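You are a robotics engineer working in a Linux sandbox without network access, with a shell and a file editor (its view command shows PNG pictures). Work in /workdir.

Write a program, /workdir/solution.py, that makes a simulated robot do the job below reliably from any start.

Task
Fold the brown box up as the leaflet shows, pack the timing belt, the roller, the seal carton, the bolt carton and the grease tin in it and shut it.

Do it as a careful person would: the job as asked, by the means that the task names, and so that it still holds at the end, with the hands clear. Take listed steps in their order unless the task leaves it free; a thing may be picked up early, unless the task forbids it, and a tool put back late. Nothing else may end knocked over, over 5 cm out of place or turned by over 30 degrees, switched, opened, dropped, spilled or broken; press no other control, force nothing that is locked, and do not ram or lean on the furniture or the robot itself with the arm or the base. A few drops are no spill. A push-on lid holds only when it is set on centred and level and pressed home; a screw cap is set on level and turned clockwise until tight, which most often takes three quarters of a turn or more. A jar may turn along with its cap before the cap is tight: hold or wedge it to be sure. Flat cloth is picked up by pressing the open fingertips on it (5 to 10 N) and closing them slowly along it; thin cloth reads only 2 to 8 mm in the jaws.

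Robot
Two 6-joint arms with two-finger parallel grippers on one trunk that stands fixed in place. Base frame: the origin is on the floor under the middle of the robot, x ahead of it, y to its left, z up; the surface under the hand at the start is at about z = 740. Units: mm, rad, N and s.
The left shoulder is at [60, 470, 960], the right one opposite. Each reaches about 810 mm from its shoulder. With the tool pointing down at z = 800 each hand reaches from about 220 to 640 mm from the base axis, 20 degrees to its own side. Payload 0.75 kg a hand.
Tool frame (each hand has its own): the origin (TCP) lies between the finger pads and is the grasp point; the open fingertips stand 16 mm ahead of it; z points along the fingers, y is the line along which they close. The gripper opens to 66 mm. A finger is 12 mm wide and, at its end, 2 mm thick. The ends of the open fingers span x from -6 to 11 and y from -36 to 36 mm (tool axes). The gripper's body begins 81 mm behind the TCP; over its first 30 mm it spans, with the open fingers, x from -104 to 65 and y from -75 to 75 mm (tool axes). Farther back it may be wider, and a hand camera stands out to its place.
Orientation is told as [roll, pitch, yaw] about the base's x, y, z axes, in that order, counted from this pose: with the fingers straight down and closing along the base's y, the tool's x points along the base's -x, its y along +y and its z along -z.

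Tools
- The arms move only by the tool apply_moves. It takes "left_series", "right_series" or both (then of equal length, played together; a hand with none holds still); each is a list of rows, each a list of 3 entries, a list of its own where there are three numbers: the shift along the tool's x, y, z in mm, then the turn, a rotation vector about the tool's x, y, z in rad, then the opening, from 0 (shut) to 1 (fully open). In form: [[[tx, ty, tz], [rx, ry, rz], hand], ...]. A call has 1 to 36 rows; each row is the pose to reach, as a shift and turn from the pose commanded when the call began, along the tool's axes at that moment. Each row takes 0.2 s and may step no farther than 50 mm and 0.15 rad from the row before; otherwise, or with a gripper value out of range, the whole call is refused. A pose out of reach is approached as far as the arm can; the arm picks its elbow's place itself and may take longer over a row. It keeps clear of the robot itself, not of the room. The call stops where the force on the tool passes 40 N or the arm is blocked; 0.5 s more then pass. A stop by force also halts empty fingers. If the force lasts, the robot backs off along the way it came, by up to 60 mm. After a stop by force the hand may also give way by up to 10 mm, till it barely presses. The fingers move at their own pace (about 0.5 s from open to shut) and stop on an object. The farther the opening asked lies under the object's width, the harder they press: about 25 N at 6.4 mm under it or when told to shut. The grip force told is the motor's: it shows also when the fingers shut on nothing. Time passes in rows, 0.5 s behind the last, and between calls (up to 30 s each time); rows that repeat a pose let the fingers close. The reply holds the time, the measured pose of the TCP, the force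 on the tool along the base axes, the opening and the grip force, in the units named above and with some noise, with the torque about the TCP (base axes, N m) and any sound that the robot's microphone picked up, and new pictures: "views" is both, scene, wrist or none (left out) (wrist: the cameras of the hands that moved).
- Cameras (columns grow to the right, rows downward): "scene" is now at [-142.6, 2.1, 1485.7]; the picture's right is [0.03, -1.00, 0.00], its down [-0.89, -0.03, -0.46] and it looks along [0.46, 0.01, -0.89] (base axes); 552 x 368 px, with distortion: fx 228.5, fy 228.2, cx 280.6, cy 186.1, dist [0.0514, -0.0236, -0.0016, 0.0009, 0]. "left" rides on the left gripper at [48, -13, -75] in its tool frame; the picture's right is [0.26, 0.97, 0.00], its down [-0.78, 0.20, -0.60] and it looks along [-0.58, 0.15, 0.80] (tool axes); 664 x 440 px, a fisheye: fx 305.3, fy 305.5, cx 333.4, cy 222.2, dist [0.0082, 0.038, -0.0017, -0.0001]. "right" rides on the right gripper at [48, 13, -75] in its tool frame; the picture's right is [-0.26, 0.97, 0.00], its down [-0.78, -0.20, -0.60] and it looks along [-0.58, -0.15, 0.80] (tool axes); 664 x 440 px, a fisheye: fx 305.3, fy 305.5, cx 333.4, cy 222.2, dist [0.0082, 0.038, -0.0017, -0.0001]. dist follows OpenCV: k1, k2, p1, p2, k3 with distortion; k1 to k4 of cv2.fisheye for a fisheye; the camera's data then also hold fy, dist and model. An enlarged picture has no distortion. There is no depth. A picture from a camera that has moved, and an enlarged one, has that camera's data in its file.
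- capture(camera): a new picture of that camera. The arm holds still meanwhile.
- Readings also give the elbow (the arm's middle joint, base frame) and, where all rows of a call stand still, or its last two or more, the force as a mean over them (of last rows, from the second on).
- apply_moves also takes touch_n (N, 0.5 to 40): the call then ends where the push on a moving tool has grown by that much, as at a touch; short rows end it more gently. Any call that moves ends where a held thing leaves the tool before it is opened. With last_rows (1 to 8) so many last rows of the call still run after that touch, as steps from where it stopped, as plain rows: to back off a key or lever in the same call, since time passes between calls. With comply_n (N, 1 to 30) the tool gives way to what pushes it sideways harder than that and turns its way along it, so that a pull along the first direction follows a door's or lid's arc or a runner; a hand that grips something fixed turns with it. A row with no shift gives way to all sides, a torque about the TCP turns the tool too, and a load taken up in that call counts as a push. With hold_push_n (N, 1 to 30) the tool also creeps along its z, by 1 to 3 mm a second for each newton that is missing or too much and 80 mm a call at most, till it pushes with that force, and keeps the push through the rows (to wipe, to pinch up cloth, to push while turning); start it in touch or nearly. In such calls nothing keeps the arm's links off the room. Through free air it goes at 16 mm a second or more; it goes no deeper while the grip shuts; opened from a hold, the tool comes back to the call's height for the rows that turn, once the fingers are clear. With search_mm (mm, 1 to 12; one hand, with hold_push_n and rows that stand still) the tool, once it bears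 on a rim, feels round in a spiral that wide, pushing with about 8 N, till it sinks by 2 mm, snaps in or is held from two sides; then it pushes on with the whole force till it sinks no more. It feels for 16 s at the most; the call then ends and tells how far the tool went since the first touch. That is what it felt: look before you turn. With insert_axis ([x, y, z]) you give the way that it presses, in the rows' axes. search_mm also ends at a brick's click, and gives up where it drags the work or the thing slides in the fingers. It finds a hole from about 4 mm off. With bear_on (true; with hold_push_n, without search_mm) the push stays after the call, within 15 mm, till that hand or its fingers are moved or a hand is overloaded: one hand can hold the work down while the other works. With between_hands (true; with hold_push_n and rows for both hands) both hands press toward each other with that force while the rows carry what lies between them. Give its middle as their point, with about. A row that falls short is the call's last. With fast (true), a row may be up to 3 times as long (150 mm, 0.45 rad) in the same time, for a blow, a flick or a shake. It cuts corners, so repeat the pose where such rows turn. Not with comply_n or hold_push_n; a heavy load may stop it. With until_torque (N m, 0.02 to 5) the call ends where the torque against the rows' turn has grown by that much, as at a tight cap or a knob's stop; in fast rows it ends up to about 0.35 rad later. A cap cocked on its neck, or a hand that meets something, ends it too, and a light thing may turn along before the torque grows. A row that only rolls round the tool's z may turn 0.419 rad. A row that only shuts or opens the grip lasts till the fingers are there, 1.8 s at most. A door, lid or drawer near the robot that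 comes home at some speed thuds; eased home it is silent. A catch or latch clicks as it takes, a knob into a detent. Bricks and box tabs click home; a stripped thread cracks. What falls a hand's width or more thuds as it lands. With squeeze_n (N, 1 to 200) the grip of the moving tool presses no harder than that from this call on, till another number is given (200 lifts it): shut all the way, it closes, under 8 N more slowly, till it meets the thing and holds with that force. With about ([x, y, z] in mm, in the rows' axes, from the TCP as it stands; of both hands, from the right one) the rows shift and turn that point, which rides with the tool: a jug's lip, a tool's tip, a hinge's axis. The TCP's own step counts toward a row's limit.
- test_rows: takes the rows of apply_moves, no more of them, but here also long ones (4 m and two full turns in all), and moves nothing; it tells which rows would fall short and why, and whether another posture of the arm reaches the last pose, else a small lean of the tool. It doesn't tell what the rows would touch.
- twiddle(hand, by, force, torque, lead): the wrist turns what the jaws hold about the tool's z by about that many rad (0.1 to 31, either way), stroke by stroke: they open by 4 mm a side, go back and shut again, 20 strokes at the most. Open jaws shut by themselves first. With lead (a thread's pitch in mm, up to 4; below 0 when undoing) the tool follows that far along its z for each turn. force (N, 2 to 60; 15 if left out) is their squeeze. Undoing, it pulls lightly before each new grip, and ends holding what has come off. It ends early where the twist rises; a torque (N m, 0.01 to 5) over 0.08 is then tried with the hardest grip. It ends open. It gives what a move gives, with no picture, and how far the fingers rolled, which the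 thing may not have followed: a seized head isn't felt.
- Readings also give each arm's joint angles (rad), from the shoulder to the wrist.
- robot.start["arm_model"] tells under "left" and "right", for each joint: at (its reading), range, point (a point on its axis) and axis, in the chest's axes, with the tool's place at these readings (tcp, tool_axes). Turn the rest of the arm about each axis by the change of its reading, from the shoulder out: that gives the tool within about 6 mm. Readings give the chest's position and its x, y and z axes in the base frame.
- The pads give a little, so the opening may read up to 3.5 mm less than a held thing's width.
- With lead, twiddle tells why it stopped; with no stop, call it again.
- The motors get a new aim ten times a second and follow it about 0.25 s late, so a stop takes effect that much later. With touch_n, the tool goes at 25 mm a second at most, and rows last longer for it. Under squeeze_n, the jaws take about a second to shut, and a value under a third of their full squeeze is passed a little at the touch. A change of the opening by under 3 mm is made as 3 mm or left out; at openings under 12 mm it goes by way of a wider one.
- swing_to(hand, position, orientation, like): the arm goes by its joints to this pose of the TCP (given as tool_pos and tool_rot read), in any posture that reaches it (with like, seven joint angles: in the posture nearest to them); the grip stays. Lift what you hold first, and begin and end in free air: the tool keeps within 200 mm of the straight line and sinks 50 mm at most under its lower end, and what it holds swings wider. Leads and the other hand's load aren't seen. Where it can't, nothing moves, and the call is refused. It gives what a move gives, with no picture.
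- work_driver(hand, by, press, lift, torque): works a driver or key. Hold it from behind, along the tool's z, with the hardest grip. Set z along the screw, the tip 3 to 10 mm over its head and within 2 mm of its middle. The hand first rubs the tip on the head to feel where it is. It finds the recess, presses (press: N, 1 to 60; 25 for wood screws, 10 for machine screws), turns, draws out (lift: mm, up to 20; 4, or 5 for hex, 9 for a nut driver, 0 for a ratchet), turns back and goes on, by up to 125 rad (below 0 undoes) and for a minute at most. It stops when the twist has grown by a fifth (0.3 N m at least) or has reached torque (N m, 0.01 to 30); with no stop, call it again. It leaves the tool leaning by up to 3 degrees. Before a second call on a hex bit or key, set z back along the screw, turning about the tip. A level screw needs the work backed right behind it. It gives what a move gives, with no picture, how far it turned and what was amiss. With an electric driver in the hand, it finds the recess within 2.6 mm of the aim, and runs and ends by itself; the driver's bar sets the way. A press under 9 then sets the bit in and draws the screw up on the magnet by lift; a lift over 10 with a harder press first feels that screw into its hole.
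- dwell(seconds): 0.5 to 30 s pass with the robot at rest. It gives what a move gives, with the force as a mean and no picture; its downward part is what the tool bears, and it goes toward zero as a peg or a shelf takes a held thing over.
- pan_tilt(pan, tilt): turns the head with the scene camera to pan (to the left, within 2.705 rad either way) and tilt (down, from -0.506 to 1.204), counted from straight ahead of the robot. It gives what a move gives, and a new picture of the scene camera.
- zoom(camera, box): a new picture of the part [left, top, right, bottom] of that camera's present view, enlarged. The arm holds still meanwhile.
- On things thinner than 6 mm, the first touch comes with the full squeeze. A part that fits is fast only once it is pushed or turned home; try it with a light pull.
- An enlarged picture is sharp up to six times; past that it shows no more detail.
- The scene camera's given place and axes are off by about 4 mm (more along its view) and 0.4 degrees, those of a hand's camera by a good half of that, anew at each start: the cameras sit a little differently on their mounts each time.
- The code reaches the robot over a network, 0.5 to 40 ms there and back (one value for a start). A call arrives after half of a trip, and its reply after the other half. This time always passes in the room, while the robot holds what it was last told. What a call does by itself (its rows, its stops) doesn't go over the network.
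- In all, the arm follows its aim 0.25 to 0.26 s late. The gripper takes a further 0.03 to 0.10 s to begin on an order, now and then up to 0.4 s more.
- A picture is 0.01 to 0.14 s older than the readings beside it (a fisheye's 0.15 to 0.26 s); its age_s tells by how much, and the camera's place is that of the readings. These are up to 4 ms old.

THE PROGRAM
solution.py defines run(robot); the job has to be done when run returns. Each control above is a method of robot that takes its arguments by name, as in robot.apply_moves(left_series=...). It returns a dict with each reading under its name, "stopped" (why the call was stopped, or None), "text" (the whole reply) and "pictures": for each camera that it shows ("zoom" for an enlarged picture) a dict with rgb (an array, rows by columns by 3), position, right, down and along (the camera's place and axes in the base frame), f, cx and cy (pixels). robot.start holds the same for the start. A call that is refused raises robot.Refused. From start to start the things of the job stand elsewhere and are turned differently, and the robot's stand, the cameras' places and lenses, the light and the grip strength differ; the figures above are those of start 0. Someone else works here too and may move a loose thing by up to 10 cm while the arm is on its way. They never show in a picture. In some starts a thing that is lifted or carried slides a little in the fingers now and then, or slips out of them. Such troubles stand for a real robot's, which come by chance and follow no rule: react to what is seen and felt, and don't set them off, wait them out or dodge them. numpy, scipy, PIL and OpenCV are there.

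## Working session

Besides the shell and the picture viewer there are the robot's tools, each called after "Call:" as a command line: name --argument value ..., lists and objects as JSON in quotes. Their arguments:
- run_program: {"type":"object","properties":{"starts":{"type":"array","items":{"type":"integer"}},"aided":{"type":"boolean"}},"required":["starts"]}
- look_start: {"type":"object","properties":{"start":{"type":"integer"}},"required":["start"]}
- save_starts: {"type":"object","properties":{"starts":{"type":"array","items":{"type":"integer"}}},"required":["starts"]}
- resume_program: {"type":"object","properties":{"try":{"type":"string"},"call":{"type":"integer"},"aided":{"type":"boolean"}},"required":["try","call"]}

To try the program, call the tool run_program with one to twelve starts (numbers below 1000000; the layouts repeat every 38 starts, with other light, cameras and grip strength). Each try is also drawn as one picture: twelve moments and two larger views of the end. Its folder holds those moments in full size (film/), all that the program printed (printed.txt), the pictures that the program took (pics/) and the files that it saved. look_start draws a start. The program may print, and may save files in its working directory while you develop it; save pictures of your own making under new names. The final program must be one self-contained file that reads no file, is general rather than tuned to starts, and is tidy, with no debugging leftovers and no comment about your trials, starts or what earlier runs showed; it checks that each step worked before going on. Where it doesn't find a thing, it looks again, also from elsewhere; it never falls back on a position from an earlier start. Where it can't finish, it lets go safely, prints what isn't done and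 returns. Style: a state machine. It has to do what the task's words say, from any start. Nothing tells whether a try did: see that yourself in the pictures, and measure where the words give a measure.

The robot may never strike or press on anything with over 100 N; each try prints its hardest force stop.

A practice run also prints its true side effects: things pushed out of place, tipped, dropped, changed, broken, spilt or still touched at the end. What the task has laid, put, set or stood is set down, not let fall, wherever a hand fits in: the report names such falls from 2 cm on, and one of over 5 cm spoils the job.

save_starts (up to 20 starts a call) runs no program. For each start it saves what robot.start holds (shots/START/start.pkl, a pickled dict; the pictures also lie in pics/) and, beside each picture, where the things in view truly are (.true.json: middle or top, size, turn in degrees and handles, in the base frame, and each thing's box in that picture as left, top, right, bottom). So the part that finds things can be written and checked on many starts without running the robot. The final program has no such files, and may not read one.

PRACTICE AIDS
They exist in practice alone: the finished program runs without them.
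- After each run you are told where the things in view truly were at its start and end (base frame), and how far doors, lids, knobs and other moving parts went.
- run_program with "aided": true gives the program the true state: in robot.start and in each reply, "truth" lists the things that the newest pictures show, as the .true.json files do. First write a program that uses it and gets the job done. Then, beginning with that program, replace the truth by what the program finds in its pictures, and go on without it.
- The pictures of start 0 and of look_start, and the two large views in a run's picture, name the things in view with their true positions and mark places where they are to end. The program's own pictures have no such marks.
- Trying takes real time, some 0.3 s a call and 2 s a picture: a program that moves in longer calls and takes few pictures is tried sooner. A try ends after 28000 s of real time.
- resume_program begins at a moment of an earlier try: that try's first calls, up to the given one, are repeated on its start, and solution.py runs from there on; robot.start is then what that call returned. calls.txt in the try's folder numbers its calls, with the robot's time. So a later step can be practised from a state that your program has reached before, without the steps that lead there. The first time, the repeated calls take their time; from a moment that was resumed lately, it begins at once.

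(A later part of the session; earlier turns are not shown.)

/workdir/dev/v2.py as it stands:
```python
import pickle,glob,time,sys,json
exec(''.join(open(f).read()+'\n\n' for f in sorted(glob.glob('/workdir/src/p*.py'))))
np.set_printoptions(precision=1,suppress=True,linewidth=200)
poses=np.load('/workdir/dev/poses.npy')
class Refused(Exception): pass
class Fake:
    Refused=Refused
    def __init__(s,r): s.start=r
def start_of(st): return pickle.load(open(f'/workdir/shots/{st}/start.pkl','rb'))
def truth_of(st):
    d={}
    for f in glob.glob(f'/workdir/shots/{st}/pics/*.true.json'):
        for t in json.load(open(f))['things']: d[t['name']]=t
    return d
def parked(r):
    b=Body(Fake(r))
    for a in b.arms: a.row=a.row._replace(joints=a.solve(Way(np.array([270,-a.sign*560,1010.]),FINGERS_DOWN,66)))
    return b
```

```bash
cd /workdir && sed -n 330,600p src/p5_skills.py
```

```text
            point = lid_point(back, lid, LID, -6) - (LID - along) * heading(flank)
        return Way(box.at(0, *point), box.tool(-EX, lean * EY), 0, box.axes @ np.r_[0, force * heading(back + lid + 90)])

    def swing_lid(self, arm, holder):
        """Push the lid up and over the box from behind, until it stands some 20 degrees open; the holder lets go."""
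        box = self.bench.box
        back, lid = box.angles['back wall'], box.angles['lid']
        first = self.peg(back, lid, 150, 48)
        arm.travel(Way(first.tip + 60 * box.axes[:, 1], first.axes, 0), self.bench.solids(box=True))
        arm.move(first, *(self.peg(*stage) for stage in LID_SWING if sum(stage[:2]) > back + lid + 5), step=15)
        arm.wait(4)
        self.withdraw(holder)
        arm.move(self.peg(90, 70, 70, 48, 2), step=10)
        self.bench.expect(back_wall=90, lid=70)

    def tuck_flap(self, arm, backstop):
        """With one finger on the lid and one on the flap, bend the flap in and steer it down behind the front wall."""
        box, opening, trim = self.bench.box, 48, np.zeros(3)

        def on_flap(lid, flap, radius=28):
            return lid_point(90, lid, LID, 0) + radius * heading(90 + lid + flap) + 2 * heading(lid + flap)

        def way(lid, front, forward=0, down=1):
            along = [lid_point(90, lid, s, -2.5) for s in np.arange(100, LID, 0.25)]
            rear = min(along, key=lambda p: abs(np.linalg.norm(p - front) - opening) + 1000 * (p[0] < front[0]))
            lean = np.degrees(np.arctan2(*(rear - front)[::-1]))
            return Way(box.at(0, *rear), box.tool(EY, -lean * EY), opening, trim + box.axes @ (0, forward, -down))

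        first = way(72, on_flap(72, min(48, box.angles['flap'] - 6)))
        arm.travel(Way(first.tip + 50 * UP, first.axes, opening), self.bench.solids(box=True), 1)
        arm.move(Way(first.tip + 12 * UP, first.axes, opening), finger=1)
        trim += arm.settle(first.tip + 12 * UP, 1)
        arm.move(first._replace(push=trim - UP), finger=1, step=5)

        stop = Way(box.at(0, 104, 38), box.tool(-EX, 45 * EY), 0)
        backstop.move(Way(backstop.tip() + 10 * UP, stop.axes, 0), stop._replace(tip=box.at(0, 108, 75)), stop)
        push, stop = backstop.settle(stop.tip), stop._replace(tip=box.at(0, 97.5, 38))
        backstop.move(stop._replace(push=push - box.axes[:, 1], rows=3), stop._replace(push=-2.5 * box.axes[:, 1], rows=2))

        stages = [(72, on_flap(72, 60), 2), (72, on_flap(72, 80), 2), (72, on_flap(72, 103), 2),
                  (76, on_flap(76, 103, 26), 2), (80, (-79, 60), 2), (83, (-85, 59)), (87, (-89, 56), 0, 2),
                  (90, (-89, 52), 0, 4), (90, (-89, 52), 0, 6)]
        for stage in stages:
            arm.move(way(*stage), finger=1, step=5, turn=0.04)
            trim += (way(*stage).tip - arm.tip(1)) / (4, 4, 2.5)
        arm.shift(80 * UP)
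        backstop.move(Way(backstop.tip() + box.axes @ (0, 30, 10), stop.axes, 0), step=5)
        self.bench.expect(back_wall=90, lid=90, flap=90)


# The front wall's, its top's and the inner wall's angles; the wrist's lean; the opening; how far behind the edge
# the finger pushes; the push on the card and the push toward the box; the share of the error that is taken up.
FRONT_ROLL = (
    ((10, 12, 10), 46, 0, 8, 1, 2, 0),
    ((24, 15, 22), 46, 0, 8, 2, 2, 0.7),
    ((45, 17, 24), 44, 20, 8, 3, 0, 0),
    ((60, 20, 25), 42, 50, 8, 3, 0, 0.7),
    ((70, 26, 27), 40, 66, 8, 3, 0, 0.7),
    ((75, 36, 33), 35, 66, 8, 3, 0, 0.7),
    ((78, 50, 44), 28, 66, 8, 4, 0, 0),
    ((80, 64, 54), 17, 58, 8, 5, 0, 0),
    ((83, 75, 63), 10, 44, 9, 5, 0, -1),
    ((86, 84, 73), 5, 27, 10, 4, 2, -1),
    ((90, 90, 90), 0, 5, 12, 0, 3, 0),
)
# The back wall's and the lid's angles, how far along the lid the fingertips are, the wrist's lean, the push.
LID_SWING = ((28, 10, 150, 48, 1), (47, 13, 150, 48, 1), (62, 14, 150, 48, 1), (76, 14, 140, 48, 1),
             (90, 16, 130, 45, 1), (90, 35, 120, 42, 1), (90, 48, 115, 42, 1), (90, 56, 100, 44, 1))


def lid_point(back, lid, along, inside):
    """Y and height of a point `along` the lid from its crease and `inside` it."""
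    return (HALF_Y, 1.5) + WALL * heading(back) + along * heading(back + lid) + inside * heading(back + lid + 90)


# How an item is held: the angle between the closing line and the item's length, and the lean about that line.
Grip = namedtuple('Grip', 'across lean')
# What folding needs free, as corners in the box frame: the blank with room for fingers, and for the front roll.
ELBOW_ROOM = (((-178, -215), (178, 330)), ((-110, 0), (110, 385)), ((0, -350), (90, 0)))
BLANK = (((-155, -150), (155, 310)), ((-105, -200), (105, 358)))


def intrudes(item, box, areas, margin=0):
    flat = np.array([box.local(np.r_[point, TABLE])[:2] for point in (*item.outline(), item.foot[:2])])
    return any(np.all((flat > np.subtract(low, margin)) & (flat < np.add(high, margin)), axis=1).any() for low, high in areas)


class Carrying(Hands):
    """Picking the items up and setting them down."""

    @staticmethod
    def grasp(item, grip, opening=OPEN):
        closing = np.r_[heading(np.degrees(item.turn) + grip.across), 0]
        axes = rotation(closing * np.radians(grip.lean)) @ tool_axes(closing)
        return Way(item.foot + 14 * UP - 4 * axes[:, 2] / axes[2, 2], axes, opening)

    def rate(self, arm, item, grip, spare, things, margin):
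        """How well the arm gets at an item with this grip, opened this much wider: 1 is with ease, 0 only just."""
        way = self.grasp(item, grip, item.kind.size[1] + spare)
        ease = arm.ease([way._replace(tip=way.tip + 80 * UP), way], Solids(self.bench.furniture))
        if ease > 0:
            ease += min(0, things.distance(arm.spheres(arm.solve(way), way.opening)) - margin) / 6
        return ease

    def plan(self, item, goals):
        """The best arm, grip and goal for taking an item to one of these goals, and their rating."""
        bench, best = self.bench, (0, None, None, None)
        walls = Solids(bench.box.solids()[1:])
        things = Solids([*bench.box.solids()[1:], *(other.solid() for other in bench.items.values() if other is not item)])
        step = {'round': 30, 'square': 90}.get(item.kind.shape, 180)
        for arm, across, lean in product(self.body.arms, range(90, 450, step), (0, 10, -10, 20, -20, 30, -30, 40, -40)):
            grip, cost = Grip(across, lean), 0.005 * abs(lean)
            rating = self.rate(arm, item, grip, 14, things, 2 - 5 * bench.in_box(item)) if 1 - cost > best[0] else 0
            for rank, goal in goals(grip) if rating - cost > best[0] else ():
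                both = min(rating, self.rate(arm, goal, grip, 8, walls, -2)) - cost - rank
                if both > best[0]:
                    best = both, arm, grip, goal
        return best

    def slot(self, item):
        """The item at its place in the box, or a little off it where other items crowd it."""
        box, kind = self.bench.box, item.kind
        turn = box.place[2] + np.pi / 2 * kind.closing[0]
        others = [other.outline() for other in self.bench.contents() if other is not item]
        fingers = np.array([(1, 1), (-1, 1), (-1, -1), (1, -1)]) * (8, kind.size[1] / 2 + 14) @ yaw(turn)[:2, :2].T

        def placed(shift):
            return Item(item.name, box.at(*np.add(kind.slot, shift), CARD), turn)

        def room(shift):
            there = placed(shift)
            return (min([7, self.bench.wall_gap(there) - 5] + [gap(there.outline(), other) for other in others])
                    + min([0] + [gap(fingers + there.foot[:2], other) for other in others]) - 0.3 * np.hypot(*shift))

        return placed(max(product(range(-10, 11, 2), repeat=2), key=room))

    @staticmethod
    def either_way(goal):
        """A goal turned so that the fingers close across it, whichever way the item is held."""
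        return lambda grip: [(0, Item(goal.name, goal.foot, goal.turn + np.radians(way - grip.across))) for way in (90, 270)]

    def free_spot(self, item, boxes):
        """Whether an item would stand on bare table there, clear of other items and of the box at all these places."""
        plan = self.bench.floor_plan
        cells = np.int32((item.outline(-18) - plan.ground[0, 0, :2]) / plan.step)
        if not np.all((cells >= 0) & (cells < plan.marked.shape)) or not plan.marked[tuple(cells.T)].all():
            return False
        return (all(Solids([other.solid()]).distance(item.spheres()) > 35
                    for other in self.bench.items.values() if other.name != item.name)
                and not any(intrudes(item, box, BLANK, 12) for box in boxes)
                and not intrudes(item, boxes[-1], ELBOW_ROOM, 25))

    def parking(self, item, boxes):
        """The item at a few free places on its own side of the table, the handy ones first."""
        side = np.sign(item.foot[1] - boxes[-1].place[1])
        handy = (item.foot + 2 * np.array([400, side * 430, TABLE])) / 3
        feet = grid((260, 150 if side > 0 else -620), (700, 620 if side > 0 else -150), 20).reshape(-1, 3)
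        spots = []
        for foot in sorted(feet, key=lambda foot: np.linalg.norm(foot - handy)):
            if len(spots) < 12 and all(np.linalg.norm(foot - spot.foot) > 50 for spot in spots):
                turned = (Item(item.name, foot, turn) for turn in np.radians((0, 90, 180, 270)))
                spots += [spot for spot in turned if self.free_spot(spot, boxes)]
        return lambda grip: [(np.linalg.norm(spot.foot - handy) / 1000, spot) for spot in spots]

    def pick(self, arm, item, grip):
        """Look at the item once more from close by, take it and lift it. Returns where it was."""
        bench, way = self.bench, self.grasp(item, grip)
        arm.travel(way._replace(tip=way.tip + 75 * unit(UP - way.axes[:, 2])), bench.solids(box=True))
        if not bench.spot(bench.wrist(arm), [item.name], item.foot[:2] - 110, item.foot[:2] + 110):
            raise Trouble(f'the {item.name} is not where it was')
        seen, period = bench.items[item.name], {'round': 1e-3, 'square': np.pi / 2}.get(item.kind.shape, np.pi)
        seen.turn += period * round((item.turn - seen.turn) / period)
        if np.linalg.norm(seen.foot - item.foot) > 15 or abs(seen.turn - item.turn) > 0.2:
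            raise Trouble(f'the {item.name} has been moved')
        way = arm.descend(self.grasp(seen, grip, item.kind.size[1] + 14), (45, 30, 18, 6))
        arm.move(way, way._replace(opening=0, rows=4), squeeze_n=200)
        if not -7 < arm.width - item.kind.size[1] < 4:
            raise Trouble(f'the {item.name} is not in the fingers')
        place, axes = arm.forward(arm.row.joints)[:2]
        arm.load = np.c_[(seen.spheres()[:, :3] - place) @ axes, seen.spheres()[:, 3]]
        del bench.items[item.name]
        return seen

    def set_down(self, arm, goal, grip, height):
        """Carry the held item to its goal, lower it till it bears and let go."""
        way = self.grasp(goal, grip, 0)
        arm.travel(way._replace(tip=way.tip + height * UP), self.bench.solids(box=True), margin=min(15, height / 2))
        if not -7 < arm.width - goal.kind.size[1] < 6:
            arm.load = arm.load[:0]
            raise Trouble(f'the {goal.name} slipped out of the fingers')
        way = arm.descend(way, np.arange(height - 10, 3, -14))
        arm.move(way._replace(push=-3 * UP, rows=4))
        self.bench.items[goal.name], arm.load = goal, arm.load[:0]
        way = way._replace(opening=min(OPEN, arm.width + 9))
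        arm.move(way._replace(rows=4), way._replace(tip=way.tip + 75 * UP))

    def carry(self, item, arm, grip, goal):
        """Take an item to its goal; if that fails with the item still held, put it back."""
        source = self.pick(arm, item, grip)
        height = 72 if self.bench.in_box(source) or self.bench.in_box(goal) else 44
        try:
            arm.shift(height * UP)
            self.set_down(arm, goal, grip, height)
        except Trouble:
            if len(arm.load) and arm.width > item.kind.size[1] - 7:
                arm.shift(max(0, TABLE + 90 - arm.tip()[2]) * UP)
                self.set_down(arm, source, grip, height)
            raise

    def tug(self, item, boxes):
        """Slide an item that can't be gripped where it is to a better place, the fingertips on its top."""
        arm, best = self.left if item.foot[1] > boxes[-1].place[1] else self.right, (0, None)
        inward = unit((arm.shoulder - item.foot) * (1, 1, 0))
        for direction, length in product(range(0, 360, 30), (50, 90)):
            step = length * np.r_[heading(direction), 0]
            if all(Solids([thing]).distance(Item(item.name, item.foot + share * step + 5 * UP, item.turn).spheres()) > -2
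                   for thing in [*self.bench.furniture, *self.bench.box.solids()] for share in (0.5, 1)):
                moved = Item(item.name, item.foot + step, item.turn)
                gain = 200 + step @ inward + 300 * self.free_spot(moved, boxes)
                best = max(best, (gain, step), key=lambda entry: entry[0])
        if best[1] is None:
            raise Trouble(f'the {item.name} cannot be reached')

        def ways(option):
            axes = tool_axes(option[0] * np.cross(UP, inward), option[1] * inward)
            top = item.foot + (item.kind.size[2] + 5 * np.sin(np.radians(option[1]))) * UP
            return [Way(top, axes, 12), Way(top + best[1], axes, 12)]

        start, end = ways(self.easiest(arm, product((1, -1), (0, 20, 35, 50)), ways, lambda option: -0.005 * option[1]))
        self.approach(arm, start._replace(tip=start.tip + 10 * UP))
        push = arm.settle(start.tip + 10 * UP) - 6 * UP
        arm.move(start._replace(push=push), end._replace(push=push + 2 * unit(best[1])), step=6)
        self.lift_off(arm)
        item.foot += best[1]

    def locate(self, name):
        """Find an item afresh: from the head, else with the hands' cameras from several places."""
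        if not self.bench.find_items([name]):
            return self.bench.items[name]
        for arm, (x, y) in product(self.body.arms, ((330, 400), (520, 400), (330, 200), (500, 200), (380, 60))):
            way = Way(np.array([x, -arm.sign * y, TABLE + 170]), tool_axes(EY, -20 * EX), OPEN)
            way = way._replace(axes=tool_axes(-EY, 5 * EX)) if x < 400 else way
            if arm.ease([way], self.bench.solids(box=True)) > 0.3:
                arm.travel(way, self.bench.solids(box=True))
                found = self.bench.spot(self.bench.wrist(arm), [name])
                self.park(arm)
                if found:
                    return self.bench.items[name]
        self.bench.items.pop(name, None)
        raise Trouble(f'the {name} cannot be found')

    def put_aside(self, item, boxes):
        rating, *how = self.plan(item, self.parking(item, boxes))
        if rating > 0.1:
            self.carry(item, *how)
        else:
            self.tug(item, boxes)
        self.park()
```

```bash
cd /workdir && cat src/p6_job.py; cat dev/build.sh; cat dev/debug*.py 2>/dev/null; ls dev
```

```text
# ------------------------------------------------------------------------------------------- the job

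LOCKED = (*FRONT, 'far side', 'near side', 'far front ear', 'near front ear')
TRIES = 5


class Job(Folding, Carrying):
    """The state machine. A state that works leads to the next; one that fails leads by 'recover' back to itself."""

    def __init__(self, robot):
        body = Body(robot)
        super().__init__(body, Bench(body))
        self.states = {
            'survey the table': self.survey,
            'calibrate the arms': self.calibrate,
            **{f'raise the {end} side': partial(self.side, end) for end in ('far', 'near')},
            **{f'fold the {end} {row} ear in': partial(self.ear, end, row)
               for end in ('near', 'far') for row in ('back', 'front')},
            'bend the inner wall': self.inner_wall,
            'lock the front wall': self.front,
            **{f'raise the {end} wing': partial(self.wing, end) for end in ('far', 'near')},
            'raise the flap': self.flap,
            'slide the box between the hands': partial(self.bring, (370, -15, 0), (350, -35, -0.07), (390, 5, 0.07)),
            **{f'pack the {name}': partial(self.pack, name) for name in KINDS},
            'shut the box': self.shut,
        }
        self.todo, self.failures = list(self.states), Counter()

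    def run(self):
        state = self.todo[0]
        while state != 'end':
            state = self.recover() if state == 'recover' else self.attempt(state)
        print('Not done: ' + ', '.join(self.todo) + '.' if self.todo else 'The box is folded, packed and shut.')

    def attempt(self, state):
        try:
            self.states[state]()
        except (Trouble, self.body.robot.Refused) as trouble:
            print(f'Failed to {state}: {trouble}.')
            self.failures[state] += 1
            return 'recover'
        self.todo.remove(state)
        return self.todo[0] if self.todo else 'end'

    def recover(self):
        """Take the hands out of the work; then try again, or give up."""
        for _ in range(3):
            try:
                for arm in sorted(self.body.arms, key=lambda arm: -arm.tip()[2]):
                    if arm.tip()[2] < TABLE + 240:
                        self.withdraw(arm)
                self.park()
                break
            except (Trouble, self.body.robot.Refused) as trouble:
                print(f'Failed to clear the hands: {trouble}.')
        return self.todo[0] if self.failures[self.todo[0]] < TRIES else 'end'

    # ---- getting ready

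    def survey(self):
        self.park()
        self.bench.survey()

    def calibrate(self):
        """Photograph the flat blank from many poses of each hand; this tells the joints' and cameras' errors."""
        bench, random = self.bench, np.random.default_rng(sum(self.failures.values()))
        views = [bench.look()]
        for arm, span in (self.right, (-170, 30)), (self.left, (30, 280)):
            ways, solids = [], bench.solids(box=True)
            for x, y, z, turn, way_of_lean, lean in random.uniform((-130, span[0], 60, -50, -25, 0),
                                                                   (110, span[1], 150, 140, 115, 40), (300, 6)):
                axes = tool_axes(np.r_[heading(90 + arm.sign * turn), 0], -lean * np.r_[heading(arm.sign * way_of_lean), 0])
                way = Way(bench.box.at(x, y, z), axes, OPEN)
                if len(ways) < 10 and arm.ease([way], solids, room=40) > 0.8:
                    ways.append(way)
            for way in sorted(ways, key=lambda way: arm.solve(way)[5]):
                arm.travel(way, solids, margin=25)
                views.append(bench.wrist(arm))
            self.park(arm)
        before = bench.box
        bench.look()
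        if np.linalg.norm(bench.box.origin - before.origin) > 3:
            raise Trouble('the blank has been moved')
        bench.box, bench.errors = fit_cameras(views, bench.box)
        for arm in self.body.arms:
            arm.set_offsets(bench.errors[arm.name][6:])
        bench.survey()
        for name in KINDS.keys() - bench.items.keys():
            self.locate(name)

    def bring(self, goal, low, high, areas=()):
        """Drag the box to `goal` unless it stands between `low` and `high`; clear its way and these areas of items."""
        bench = self.bench
        for _ in range(12):
            self.park()
            bench.spot(bench.look())
            place = bench.box.place
            there = np.all((place >= low) & (place <= high))
            boxes = [bench.box.changed(share * (goal - place) * (not there)) for share in np.linspace(0.2, 1, 5)]
            in_way = [item for item in bench.items.values() if intrudes(item, boxes[-1], areas)
                      or not there and any(intrudes(item, box, BLANK) for box in boxes)]
            if in_way:
                self.put_aside(self.locate(in_way[0].name), boxes)
            elif there:
                return
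            else:
                self.drag(boxes[-1])
        raise Trouble('the box does not come to its place')

    def prepare(self, near=0, far=0):
        """Make room for folding work that reaches this far from the box's middle toward and away from the robot."""
        foot = self.bench.leaflet[0]
        low, high = max(PLATFORM_EDGE + 30 + near, 345), min(foot - far, 405)
        x = min(386, high - 7) if far else max(low + 6, min(386, foot - 145))
        self.bring((x, -60, 0), (low, -75, -0.06), (high, -45, 0.06), ELBOW_ROOM)

    def release(self, holder):
        self.park(holder.other)
        self.lift_off(holder)

    # ---- folding

    @staticmethod
    def side_flap(end):
        return Flap(f'{end} side', np.array([SIDES[end] * HALF_X, -50, 0]), -SIDES[end] * EX, WALL, -10 * EY, 0.35, 12, 154)

    def side(self, end):
        self.prepare(**{end: 163})
        self.hold(self.left, 55, EX, 40, OPEN, 26)
        self.raise_flap(self.right, self.side_flap(end), 84, -80, (f'{end} front ear', f'{end} back ear'))
        self.release(self.left)

    def ear(self, end, row):
        name, arm, y = f'{end} {row} ear', *((self.right, -1) if row == 'front' else (self.left, 1))
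        self.prepare(**{end: 158})
        if row == 'front':
            self.hold(self.left, 55, EX, 40, OPEN, 26)
        else:
            self.hold(self.right, -20, -EX, -25, 30, 26)
        for top in (146, 149, 152, None):
            angle = self.peer(arm, 115 * y, name)[name]
            if angle > 72:
                return self.release(arm.other)
            if top:
                self.bench.expect(**{name: self.turn_ear(arm, SIDES[end], y, angle, top + 3 * y)})
        raise Trouble(f'the {name} does not stay in')

    def inner_wall(self):
        self.prepare()
        flap = Flap('inner wall', np.array([-15, -143, 0]), EY, 49.3, ZERO, 0, 0, 0)
        for _ in range(5):
            angles = self.peer(self.right, -160, 'wall top')
            bend = angles['wall top'] + angles['inner wall']
            if bend > 12:
                return
            bend = self.pinch(self.right, flap, bend * (bend > 4), inset=9, farthest=40)
            self.bench.expect(wall_top=bend / 2, inner_wall=0)
        raise Trouble('the inner wall does not stay up')

    def front(self):
        bench, left, right = self.bench, self.left, self.right
        self.prepare(near=130, far=170)
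        self.hold(left, 45, EX, 40, 8, 26)
        for end in SIDES:
            angle = self.peer(right, -80, f'{end} side')[f'{end} side']
            if angle < 88:
                self.sweep(right, self.side_flap(end), angle, 96)
        self.peer(right, -140, 'inner wall')
        self.body.clicks = 0
        self.roll_front(right, 45)
        bench.expect(**dict.fromkeys(LOCKED, 90))
        if right.width > 12:
            raise Trouble('the inner wall did not come down')
        self.lift_off(left)
        box = bench.box

        def on_wall(option):
            away = unit((option[0], 1, 0))
            return [Way(box.at(-68, -91, 56), box.tool(np.cross(away, UP), option[1] * away), 0)]

        self.press(left, on_wall(self.easiest(left, product((0, -0.3), (25, 30, 35, 40)), on_wall,
                                              lambda option: -0.02 * option[1]))[0], (4, 12, 20, 28))
        self.park(left)
        self.lift_off(right, opening=40)
        self.peer(right, -90, 'front wall')
        box = bench.box

        def on_top(closing):
            return [Way(box.at(0, -87, 52), box.tool(closing * EX), OPEN)]

        self.press(right, on_top(self.easiest(right, (1, -1), on_top))[0], (4, 14, 24, 33))
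        if self.body.clicks < 2 or self.peer(right, -90, 'front wall')['front wall'] < 84:
            raise Trouble('the tabs did not click into their slots')
        bench.expect(**dict.fromkeys(LOCKED, 90))
        bench.bent -= set(LOCKED)

    def wing(self, end):
        self.prepare(**{end: 150})
        self.hold(self.right, 168, EX, -36, 20, 24)
        flap = Flap(f'{end} wing', np.array([SIDES[end] * WING_X, 272, 0]), -SIDES[end] * EX, 40, 4 * EY, 0.28, 10, 155)
        self.raise_flap(self.left, flap, 86, 290)
        self.release(self.right)

    def flap(self):
        """The flap is bent only part of the way: its spring against the front wall is what keeps the lid shut."""
        self.prepare()
        self.hold(self.right, 168, EX, -36, 20, 24)
        self.raise_flap(self.left, Flap('flap', np.array([0, 312.7, 0]), -EY, FLAP, ZERO, 0.3, 10, 96), 46, 320)
        self.release(self.right)

    # ---- packing and shutting

    def pack(self, name):
        bench = self.bench
        for attempt in range(6):
            self.park()
            bench.look()
            item = self.locate(name)
            goal = self.slot(item)
            if bench.in_box(item) and np.linalg.norm(item.foot[:2] - goal.foot[:2]) < 9 and bench.wall_gap(item) > 5:
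                return
            rating, *how = self.plan(item, self.either_way(goal))
            if bench.in_box(item) and (rating < 0.1 or attempt > 3):
                return
            if rating > 0.1:
                self.carry(item, *how)
            else:
                self.put_aside(item, [self.bench.box])
        raise Trouble(f'the {name} does not get into the box')

    def shut(self):
        bench = self.bench
        self.park()
        bench.look('back wall', 'lid')
        self.steady(self.right)
        for _ in range(3):
            if bench.box.angles['back wall'] + bench.box.angles['lid'] > 18:
                break
            self.peer(self.left, 280, 'near wing')
            self.lift_lid(self.left)
            bench.expect(back_wall=18, lid=12)
            self.park(self.left)
            bench.look('back wall', 'lid')
        else:
            raise Trouble('the lid does not stay up')
        self.swing_lid(self.left, self.right)
        bench.look('lid')
        self.tuck_flap(self.right, self.left)
        self.park()
        self.right.wait(5)
        bench.look('lid', 'flap')
        if bench.box.angles['back wall'] + bench.box.angles['lid'] < 175 or bench.box.angles['flap'] < 75:
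            raise Trouble('the lid does not stay shut')


def run(robot):
    Job(robot).run()
cd /workdir; for f in src/p*.py; do python3 -c "import sys; print(open(sys.argv[1]).read().rstrip()+'\n\n')" $f; done | python3 -c "import sys; print(sys.stdin.read().rstrip())" > solution.py
if [ "$1" != final ]; then cat dev/dbg.py >> solution.py; [ -n "$1" ] && echo "$1" >> solution.py; fi
python3 -c "import runpy; runpy.run_path('solution.py')"
a10.py
a11.py
a12.py
a13.py
a14.py
a15.py
a16.py
a17.py
a5.py
a6.py
a7.py
a8.py
a9.py
b1.py
b2.py
b3.py
b4.py
base.py
build.sh
c1.py
cal_obs.pkl
cam.py
dbg.py
e1.py
e10.py
e11.py
e12.py
e13.py
e14.py
e15.py
e16.py
e17.py
e18.py
e19.py
e2.py
e20.py
e21.py
e22.py
e23.py
e24.py
e25.py
e26.py
e27.py
e28.py
e29.py
e3.py
e30.py
e31.py
e32.py
e33.py
e34.py
e35.py
e36.py
e37.py
e38.py
e39.py
e4.py
e40.py
e41.py
e5.py
e6.py
e7.py
e8.py
e9.py
ed.py
fold.py
h.py
kin.py
last.sh
lib0.py
lid.py
mk.sh
mo.py
mont.py
mv.sh
o.png
pack.py
poses.npy
v1.py
v2.py
zm.py
```

```bash
cd /workdir && cat dev/dbg.py; cat dev/h.py; cat dev/last.sh dev/mv.sh; ls; ls tries 2>/dev/null | tail -30
```

```text
# ======== debug add-on
import pickle as _pk, glob as _gl, time as _tm, sys as _sys
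np.set_printoptions(precision=1, suppress=True, linewidth=200)
_SEEN = {}; _N = [0]; _LOOKS = []; _JOB = []
STOP_AT = None
def _tn(n):
    n = n.replace('near', 'left').replace('far', 'right').replace('wing', 'lid wing')
    return 'brown box ' + ('lid flap' if n == 'flap' else n)
def _short(n): return ''.join(w[0] for w in n.split()) if n not in ('flap','far wing') else {'flap':'flap','far wing':'fwg'}[n]
class _R:
    def __init__(s, r): s.r = r; s.start = r.start; s.Refused = r.Refused; s.now = {}; s.clock = r.start['clock']; s.note(r.start)
    def note(s, rep):
        s.now = {t['name']: t for t in rep.get('truth', [])}; _SEEN.update(s.now); s.clock = rep.get('clock', s.clock)
    def __getattr__(s, k):
        def call(**kw):
            rep = getattr(s.r, k)(**kw); _N[0] += 1; s.note(rep)
            if k == 'apply_moves' and globals().get('FILM') and _N[0] >= FILM: s.note(s.r.zoom(camera='scene', box=[130, 90, 400, 290])); _N[0] += 1
            if k == 'apply_moves':
                for l in rep['text'].split('\n'):
                    if l.startswith(('stopped', 'heard')) or 'out of reach' in l: print(f'   NOTE[{_N[0]}]', l.replace('; the commanded pose is now the measured one','').replace(' (the readings are from after the stop)','')[:200], _where())
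            return rep
        return call
def _where():
    f = _sys._getframe(); out = []
    while f:
        if f.f_code.co_name not in ('_where','call','play','_play','move','run','attempt','_attempt','<module>','_run_code','_run_module_as_main','_w'): out.append(f'{f.f_code.co_name}:{f.f_lineno}')
        f = f.f_back
    return ' '.join(out[:3])
def _true_box(now):
    if 'brown box' not in now: return None
    c = now['brown box']; A = [(0, 0)]; P = [c['centre'][:2]]
    for n, p in (('left side', (-101.5, 0)), ('right side', (101.5, 0)), ('front wall', (0, -91.6)), ('back wall', (0, 91.6))):
        if 'brown box ' + n in now: A.append(p); P.append(now['brown box ' + n]['pivot'][:2])
    A = np.array(A, float); P = np.array(P, float); a = A - A.mean(0); p = P - P.mean(0); y0 = np.radians(c['yaw'])
    y = np.arctan2((a[:, 0] * p[:, 1] - a[:, 1] * p[:, 0]).sum() + 3000 * np.sin(y0), (a * p).sum() + 3000 * np.cos(y0))
    return np.r_[P.mean(0) - yaw(y)[:2, :2] @ A.mean(0), y]
def _angs(names=None):
    now = _JOB[0].body.robot.now
    return ' '.join(f"{_short(n)}={now[_tn(n)]['now']:.0f}" for n in (names or PANELS) if _tn(n) in now and 'now' in now[_tn(n)] and (names or abs(now[_tn(n)]['now']) > 1.5))
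_fit = fit_box; _LAST = {}
def fit_box(views, box, loose=(), bent=()):
    out = _fit(views, box, loose, bent); _LAST.update(views=views, box=box, loose=tuple(loose), bent=tuple(bent), q=out[1]); return out
_look = Bench.look; _vinit = View.__init__
def _vi(s, picture, *a):
    _vinit(s, picture, *a); s.rgb = picture['rgb']; s.gain = None
View.__init__ = _vi
def look(s, *loose, arm=None):
    before = s.box
    try: return _look(s, *loose, arm=arm)
    finally:
        r = s.body.robot; tb = _true_box(_SEEN); b = s.box; k = len(_LOOKS); _LOOKS.append(0)
        tr = {n: _SEEN[_tn(n)]['now'] for n in PANELS if 'now' in _SEEN.get(_tn(n), {})}
        show = [n for n in PANELS if n in loose or abs(b.angles[n] - tr.get(n, b.angles[n])) > 6]
        print(f'  look{k}[{_N[0]}] {arm.name[0] if arm else "s"} q={_LAST["q"]:.2f} at', b.place * (1, 1, 57.3), 'err', None if tb is None else (b.place - tb) * (1, 1, 57.3),
              *[f'{_short(n)}={b.angles[n]:.0f}/{tr.get(n, np.nan):.0f}' for n in show])
        V = [dict(name=v.name, rgb=cv2.imencode('.png', v.rgb)[1], place=v.place, axes=v.axes, focal=v.focal, centre=v.centre, lens=v.lens, free=cv2.imencode('.png', np.uint8(v.free))[1]) for v in _LAST['views']]
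        _pk.dump(dict(views=V, place=before.place, angles=before.angles, loose=loose, bent=_LAST['bent'], true=(tb, tr), got=(b.place, b.angles)), open(f'look{k:03d}.pkl', 'wb'))
Bench.look = look
_spot = Bench.spot
def spot(s, view, names=KINDS, *a):
    found = _spot(s, view, names, *a)
    if len(names) == 1:
        n = list(names)[0]; t = _SEEN.get(n)
        print(f'  spot {view.name[0]} {n}', *((s.items[n].foot, None if t is None else np.r_[s.items[n].foot[:2] - t['centre'][:2], (np.degrees(s.items[n].turn) - t['yaw'] + 45) % 90 - 45]) if found else ('MISSING', t and (t['centre'], t.get('tilt')))))
    return found
Bench.spot = spot
def _wrap(cls, name, show):
    f = getattr(cls, name)
    def _w(s, *a, **k):
        out = f(s, *a, **k); print(f'  {name}[{_N[0]}]', show(s, out, *a, **k)); return out
    setattr(cls, name, _w)
_wrap(Carrying, 'plan', lambda s, o, item, goals: (item.name, round(o[0], 2), o[1] and o[1].name, o[2] and tuple(o[2]), o[3] and o[3].foot))
for _n in ('steady', 'swing_lid', 'tuck_flap', 'lift_lid', 'roll_front', 'press'): _wrap(Folding, _n, lambda s, o, arm, *a, **k: f'w={arm.width:.1f} ' + _angs())
_wrap(Hands, 'drag', lambda s, o, goal: goal.place)
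_wrap(Carrying, 'tug', lambda s, o, item, b: item.foot)
_wrap(Bench, 'map_table', lambda s, o: (s.leaflet, [(b.centre + b.half * (1, 1, 1))[1].round() for b in s.furniture[-3:-2]], [(b.centre - b.half)[1].round() for b in s.furniture[-2:-1]], {k[:4]: v.foot[:2].round().tolist() for k, v in s.items.items()}, {k: np.r_[e[:3], np.degrees(e[6:])] for k, e in s.errors.items() if e.any()}))
_play0 = Body.play
def _play(s, plans, **o):
    want = {a: rows[-1] for a, rows in plans.items()}
    try: return _play0(s, plans, **o)
    finally:
        out = [f'{_N[0]} {_where()}']
        for a in s.arms:
            row = want.get(a, a.row); P, A = a.forward(row.joints)[:2]; w = P + A @ fingertip(0)
            if a in want or row.push.any(): out.append(f"| {a.name[0]}{'*' if a in want else ' '} at {(w - (0, 0, TABLE)).round()} err {(a.tip() - w).round(1)} push {row.push.round()} F {np.array(s.last[a.name + '_ft_force']).round()} w {a.width:.1f}/{row.opening:.0f} g {a.squeeze:.0f}")
        with open('moves.txt', 'a') as f: f.write(' '.join(out) + ' # ' + _angs() + '\n')
Body.play = _play
def _state(job):
    b = job.bench; plain = lambda v: {k: x for k, x in v.__dict__.items() if k not in ('view', 'body', 'kind')}
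    return dict(arms=[dict(offsets=a.offsets, sent=a.sent, row=tuple(a.row)) for a in job.body.arms], todo=list(job.todo), errors=b.errors, bent=set(b.bent), leaflet=b.leaflet,
                box=b.box and (b.box.place, b.box.angles), furniture=[tuple(x) for x in b.furniture], items=[(i.name, i.foot, i.turn) for i in b.items.values()],
                overview=b.overview and {k: v for k, v in plain(b.overview).items() if k not in ('colours', 'rgb')}, plan=b.floor_plan and plain(b.floor_plan), last={k: v for k, v in job.body.last.items() if k != 'pictures'}, n=_N[0], seen=dict(_SEEN))
def _restore(job, d):
    b = job.bench
    for a, x in zip(job.body.arms, d['arms']): a.offsets, a.sent, a.row = x['offsets'], x['sent'], Row(*x['row'])
    job.todo = [s for s in job.states if list(job.states).index(s) >= list(job.states).index(globals().get('FROM') or d['todo'][0])]
    b.errors, b.bent, b.leaflet = d['errors'], d['bent'], d['leaflet']; b.box = Box(*d['box'][0], d['box'][1]); b.furniture = [Solid(*x) for x in d['furniture']]
    b.items = {i[0]: Item(*i) for i in d['items']}; b.overview = View.__new__(View); b.overview.__dict__.update(d['overview']); b.floor_plan = Patch.__new__(Patch); b.floor_plan.__dict__.update(d['plan'])
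    job.body.last = d['last']; _N[0] = d['n']; _SEEN.update(d['seen'])
_attempt0 = Job.attempt
def _attempt(s, state):
    s.right.wait(0.2); L = s.body.last
    print(f'== {state} @call {_N[0]} t={L["clock"]:.0f}')
    _pk.dump(_state(s), open(f"st_{L['clock']:.1f}_{L['right_tool_pos'][0]:.0f}.pkl", 'wb'))
    if state == STOP_AT or sum(s.failures.values()) >= MAX_FAIL: return 'end'
    return _attempt0(s, state)
Job.attempt = _attempt
MAX_FAIL = 4
def run(robot):
    r = _R(robot); job = Job(r); _JOB.append(job)
    if r.clock > 1:
        fs = sorted(_gl.glob('/workdir/runs/*/st_*.pkl'), key=lambda f: (-abs(float(f.split('st_')[1].split('_')[0]) - r.clock), f)); _restore(job, _pk.load(open(fs[-1], 'rb'))); print('restored', fs[-1], r.clock)
    if globals().get('RESYNC'):
        for a in job.body.arms:
            P = np.array([280., -a.sign * 500, 1036]); job.body.last = r.swing_to(hand=a.name, position=P.tolist(), orientation=[0, 0, 0]); a.sent = P, FINGERS_DOWN
            a.row = a.row._replace(joints=a.joints(), push=ZERO)
    try: (globals().get('EXP') or Job.run)(job)
    finally: print('final', _angs()); print(' ' * 2500)
exec(open('/workdir/dev/v2.py').read())
from PIL import Image
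_d=open('/workdir/dev/dbg.py').read()
_N=[0]; _SEEN={}
exec(_d[_d.index('def _restore'):_d.index('_attempt0 =')])
def job_of(f):
    d=pickle.load(open(f,'rb')); job=Job(Fake(d['last'])); _restore(job,d); return job
def pic(run,n):
    f=glob.glob(f'/workdir/runs/{run}*/pics/{n}_*.png')[0]
    d=json.load(open(f[:-3]+'json')); d['rgb']=np.array(Image.open(f).convert('RGB')); return d
def zview(job,run,n): return View(pic(run,n),job.bench.errors['scene'],job.body.arms)
def load_look(run,k):
    d=pickle.load(open(glob.glob(f'/workdir/runs/{run}*/look{k:03d}.pkl')[0],'rb')); views=[]
    for x in d['views']:
        v=View.__new__(View); v.__dict__.update(x); v.rgb=cv2.imdecode(x['rgb'],1); v.free=np.float32(cv2.imdecode(x['free'],0))
        v.arm=None if x['name']=='scene' else type('A',(),dict(sign=1 if x['name']=='right' else -1,name=x['name']))()
        v.colours=cv2.GaussianBlur(v.rgb.astype(np.float32),(0,0),0.6); v.colours/=v.table_colour(); views.append(v)
    d['views']=views; d['box']=Box(*d['got'][0],d['got'][1]); d['before']=Box(*d['place'],d['angles']); return d
def overlay(v,box,size=(660,440)):
    im=cv2.resize(v.rgb,None,fx=2,fy=2,interpolation=cv2.INTER_CUBIC)
    if box:
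        for c in box.corners():
            for p in v.pixels(c): 
                if np.abs(p).max()<2000: cv2.circle(im,tuple(np.int32(p*2+.5).tolist()),2,(0,255,0),-1)
    return cv2.resize(im,size,interpolation=cv2.INTER_AREA)
d=$(ls -d /workdir/runs/* | tail -1); echo $d; grep -v '^ *$' $d/printed.txt | cut -c1-${1:-200}
# mv.sh run first last [pattern to drop]
awk -v a=$2 -v b=$3 '$1>=a && $1<=b' /workdir/runs/$1/moves.txt | grep -v -E "${4:-travel|wait}" | sed -E 's/\| [lr]  at [^|]*//; s/\. / /g; s/\.\]/]/g; s/ +/ /g; s/ [a-z_]+:[0-9]+ \|/ |/' | cut -c1-200
dev
pics
runs
shots
solution.py
src
start0
```

```bash
cd /workdir && cat dev/lid.py
```

```text
def lidpt(tb,tl,s,h=0):
    a=np.radians(tb); c=np.radians(tb+tl); u=np.array([np.cos(c),np.sin(c)])
    return np.array([91.6,1.5])+48.1*np.array([np.cos(a),np.sin(a)])+s*u+h*np.array([-u[1],u[0]])
def pegQ(L,lean):
    Q=aimQ(L,(1,0,0),(0,lean,0)); return Q if (Q[:,0]@L.B[:,1])<0 else Q@Rz(np.pi)
def peg(L,tb,tl,s,lean,F=0,extra=0):
    c=np.radians(tb+tl); p=lidpt(tb,tl,s,-6); n=np.array([-np.sin(c),np.cos(c)]); f=np.radians(90+12-lean)
    if f>c: p=lidpt(tb,tl,173,-6)-(173-s)*np.array([np.cos(f),np.sin(f)])
    return L.W(0,*p),pegQ(L,lean),0,L.B@np.r_[0,F*n+[extra,0]]
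def lidang(L):
    t=L.b.truth(); v=(np.array(SEEN['brown box lid']['pivot'])-L.W(0,91.6,1.5))@L.B; return np.degrees(np.arctan2(v[2],v[1])),L.ang('lid')
```

```bash
cd /workdir && ls runs | tail -16; ls runs/086_start13 | head -40; ls pics | head; sed -n 1,5p runs/086_start13/calls.txt; grep -n "==" runs/086_start13/printed.txt
```

```text
072_start5
073_start13
074_start13
075_start13
076_start13
077_start13
078_start13
079_start13
080_start13
081_start13
082_start13
083_start13
084_start13
085_start13
086_start13
087_start13
calls.txt
film
film.png
look000.pkl
look001.pkl
look002.pkl
look003.pkl
look004.pkl
look005.pkl
look006.pkl
look007.pkl
look008.pkl
look009.pkl
moves.txt
pics
printed.txt
solution.py
st_1424.7_279.pkl
st_1462.0_279.pkl
st_1472.7_279.pkl
st_1506.5_279.pkl
st_1538.5_279.pkl
st_1611.4_276.pkl
all.png
leaf.png
m.png
mosaic.png
1 0.8 s apply_moves
2 5.1 s apply_moves
3 10.3 s apply_moves
4 11.3 s pan_tilt
5 11.4 s zoom
2:== pack the seal carton @call 784 t=1425
9:== pack the bolt carton @call 807 t=1462
17:== pack the bolt carton @call 816 t=1473
24:== pack the grease tin @call 838 t=1506
31:== shut the box @call 861 t=1538
39:== shut the box @call 916 t=1611
```

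View /workdir/start0/pics/000_scene.png

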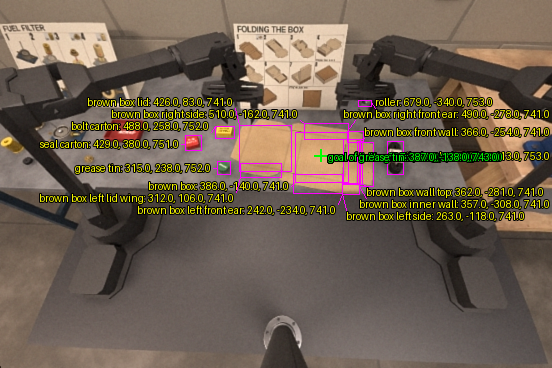

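View /workdir/pics/leaf.png

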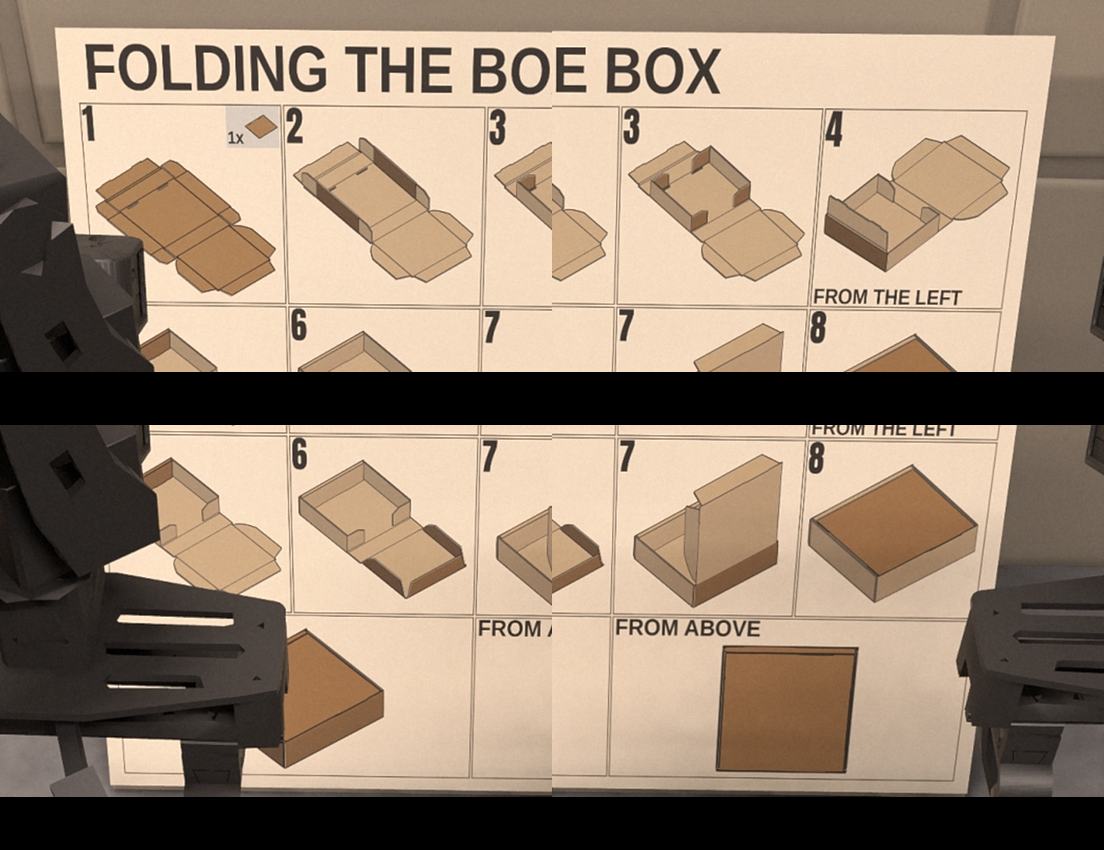

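```bash
cd /workdir && cat runs/086_start13/printed.txt | grep -v '^ *$' | sed -n 28,50p | cut -c1-200; sh dev/mv.sh 086_start13 861 916 xxx; grep -n -E "^ *(88[0-9]|87[5-9]) " runs/086_start13/calls.txt
```

```text
  spot l grease tin [612.5 281.7 740. ] [ 0.5  7.7 44. ]
  look6[858] s q=0.99 at [376.3 -14.4  -3.1] err [3.3 4.6 0.8] nbe=88/74
  spot s grease tin [440.5  17.1 743. ] [  2.5   5.1 -43. ]
== shut the box @call 861 t=1538
  look7[862] s q=0.99 at [376.3 -14.4  -3.1] err [3.3 4.6 0.8] bw=1/0 l=-1/-0 nbe=88/74
  steady[872] w=2.2 fw=89 wt=89 iw=90 fs=90 fbe=76 ns=90 nbe=74 nw=88
  look8[877] l q=0.99 at [376.3 -14.1  -3.2] err [3.5 5.1 0.5] nbe=88/74 nw=92/88
  lift_lid[899] w=26.5 fw=89 wt=89 iw=90 flap=54 ffe=90 ns=89 nfe=90 nbe=76 nw=88
  look9[902] s q=0.99 at [375.  -14.   -2.3] err [3.6 4.6 0.7] bw=1/0 l=19/30 nbe=88/76
   NOTE[906] stopped in row 35 (left hand): the force on the tool passed its limit at 41 N swing_lid:1418 shut:1914
Failed to shut the box: a move was stopped: stopped in row 35 (left hand): the force on the tool passed its limit at 41 N (the readings are from after the stop); the commanded pose is now the measured
== shut the box @call 916 t=1611
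Not done: shut the box.
final wt=89 flap=55 ffe=90 nw=88
861 | r* at [ 285 -495 278] err [0 1.5 0.1] push [0 0 0] F [ 0 0 -1] w 65.9/66 g 0 # flap=54 fwg=87 nw=88
864 travel:508 approach:1101 | r* at [273 -44 72] err [-2.8 -3.8 -6.8] push [0 0 0] F [-1 -3 2] w 21.7/22 g 0 # fw=89 wt=90 iw=90 fs=90 fbe=76 ns=90 nbe=74 nw=88
866 descend:528 steady:1383 | r* at [273 -44 62] err [-3.5 -2.9 -6.3] push [0 0 0] F [-0 0 2] w 21.7/22 g 0 # fw=89 wt=90 iw=90 fs=90 fbe=76 ns=90 nbe=74 nw=88
868 descend:528 steady:1383 | r* at [276 -41 57] err [-3.2 -4.8 -7.5] push [0 0 0] F [-2 -2 1] w 21.7/22 g 0 # fw=89 wt=90 iw=90 fs=90 fbe=76 ns=90 nbe=74 nw=88
870 descend:528 steady:1383 | r* at [276 -40 47] err [-1.2 -4.4 -6.8] push [0 0 0] F [-1 -2 1] w 21.7/22 g 0 # fw=89 wt=90 iw=90 fs=90 fbe=76 ns=90 nbe=74 nw=88
872 steady:1384 | r* at [275 -39 39] err [-1.3 -3.9 -7.6] push [ 0 0 -10] F [ 0 1 12] w 2.2/0 g 16 # fw=89 wt=89 iw=90 fs=90 fbe=76 ns=90 nbe=74 nw=88
874 travel:508 peer:1150 | l* at [392 265 90] err [-2.6 3 -5.4] push [0 0 0] F [-3 2 1] w 65.7/66 g 0 
877 wait:511 wrist:983 | l* at [392 265 90] err [-2.2 2.7 -5.6] push [0 0 0] F [-2 2 0] w 65.7/66 g 0 
879 travel:508 approach:1101 | l* at [294 256 70] err [-0.5 1.8 -1.5] push [0 0 0] F [ 2 -2 -2] w 25.8/26 g 0 
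881 approach:1103 lift_lid:1396 | l* at [294 256 22] err [-0.7 2.6 -1.8] push [0 0 0] F [-0 0 2] w 25.8/26 g 0 
883 settle:521 lift_lid:1397 | l* at [294 256 22] err [-0.9 1.5 -2.7] push [ 0 -1 1] F [2 0 1] w 25.8/26 g 0 
885 settle:521 lift_lid:1397 | l* at [294 256 22] err [-1 1.5 -2.7] push [ 0 -2 4] F [ 0 -0 0] w 25.8/26 g 0 
887 settle:521 lift_lid:1397 | l* at [294 256 22] err [-1.5 0.6 -2.7] push [ 0 -2 7] F [0 0 0] w 25.8/26 g 0 
889 settle:521 lift_lid:1397 | l* at [294 256 22] err [-1 0.2 -2.7] push [ 1 -2 10] F [ 1 0 -0] w 25.8/26 g 0 
891 lift_lid:1398 | l* at [294 256 22] err [-1.2 0.8 -3.1] push [0 0 0] F [ 2 -2 4] w 2.2/0 g 13 
893 lift_lid:1399 | l* at [287 131 160] err [ -0.3 6.7 -10 ] push [0 0 1] F [-1 6 -6] w 2.5/0 g 12 
895 wait:511 lift_lid:1400 | l* at [287 131 160] err [-0.3 5.7 -9.7] push [0 0 1] F [-2 5 -5] w 2.2/0 g 11 
897 lift_lid:1401 | l* at [292 218 106] err [-4.6 -2.5 -2.7] push [0 0 0] F [ 3 -5 -4] w 2.4/0 g 12 
899 lift_off:1108 lift_lid:1402 | l* at [288 216 200] err [-1 1.1 -4.3] push [0 0 0] F [-0 -1 -1] w 26.5/26 g 0 
901 travel:508 park:1115 | l* at [280 500 280] err [-2.2 -0.3 -0.1] push [0 0 0] F [ 3 -1 1] w 65.9/66 g 0 
904 travel:508 swing_lid:1417 | l* at [389 337 37] err [-4 1.8 -5.1] push [0 0 0] F [2 1 1] w 0.0/0 g 20 
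906 swing_lid:1418 | l* at [375 -2 110] err [58.4 30 66.7] push [-0 -1 -1] F [ 3 -2 2] w 0.0/0 g 0 # fw=89 wt=89 iw=90 l=93 flap=54 ns=92 nfe=90 nbe=100 nw=91
908 withdraw:1126 | l* at [431 49 197] err [-3.8 -0.7 2 ] push [0 0 0] F [ 4 -3 -0] w 0.0/0 g 0 # fw=89 wt=89 iw=90 l=85 flap=54 ns=92 nfe=90 nbe=87 nw=88
910 withdraw:1126 | r* at [284 -94 90] err [-0.6 0.2 2.7] push [0 0 0] F [ 2 3 -2] w 19.0/19 g 0 # fw=89 wt=89 iw=90 l=85 flap=54 fwg=87 ns=92 nfe=90 nw=88
912 travel:508 park:1115 | l* at [280 500 280] err [ 0.2 -0.9 6.6] push [0 0 0] F [ 2 -0 1] w 65.9/66 g 0 # fw=89 wt=89 iw=90 fs=89 ffe=90 ns=92 nfe=90 nbe=87
914 travel:508 park:1115 | r* at [ 280 -500 280] err [1.5 1.9 2.3] push [0 0 0] F [ 1 0 -2] w 65.9/66 g 0 # wt=89 flap=55 ffe=90 nw=88
916 | r* at [ 280 -500 280] err [1.6 1.8 2.5] push [0 0 0] F [ 1 1 -2] w 65.9/66 g 0 # wt=89 flap=55 ffe=90 nw=88
875:875 1524.8 s apply_moves
876:876 1525.8 s apply_moves
877:877 1526.7 s apply_moves
878:878 1527.7 s apply_moves
879:879 1529.0 s apply_moves
880:880 1530.9 s apply_moves
881:881 1537.5 s apply_moves
882:882 1537.5 s zoom
883:883 1537.6 s zoom
884:884 1538.5 s apply_moves
885:885 1538.5 s zoom
886:886 1538.5 s zoom
887:887 1545.0 s apply_moves
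888:888 1545.1 s zoom
889:889 1546.1 s apply_moves
```

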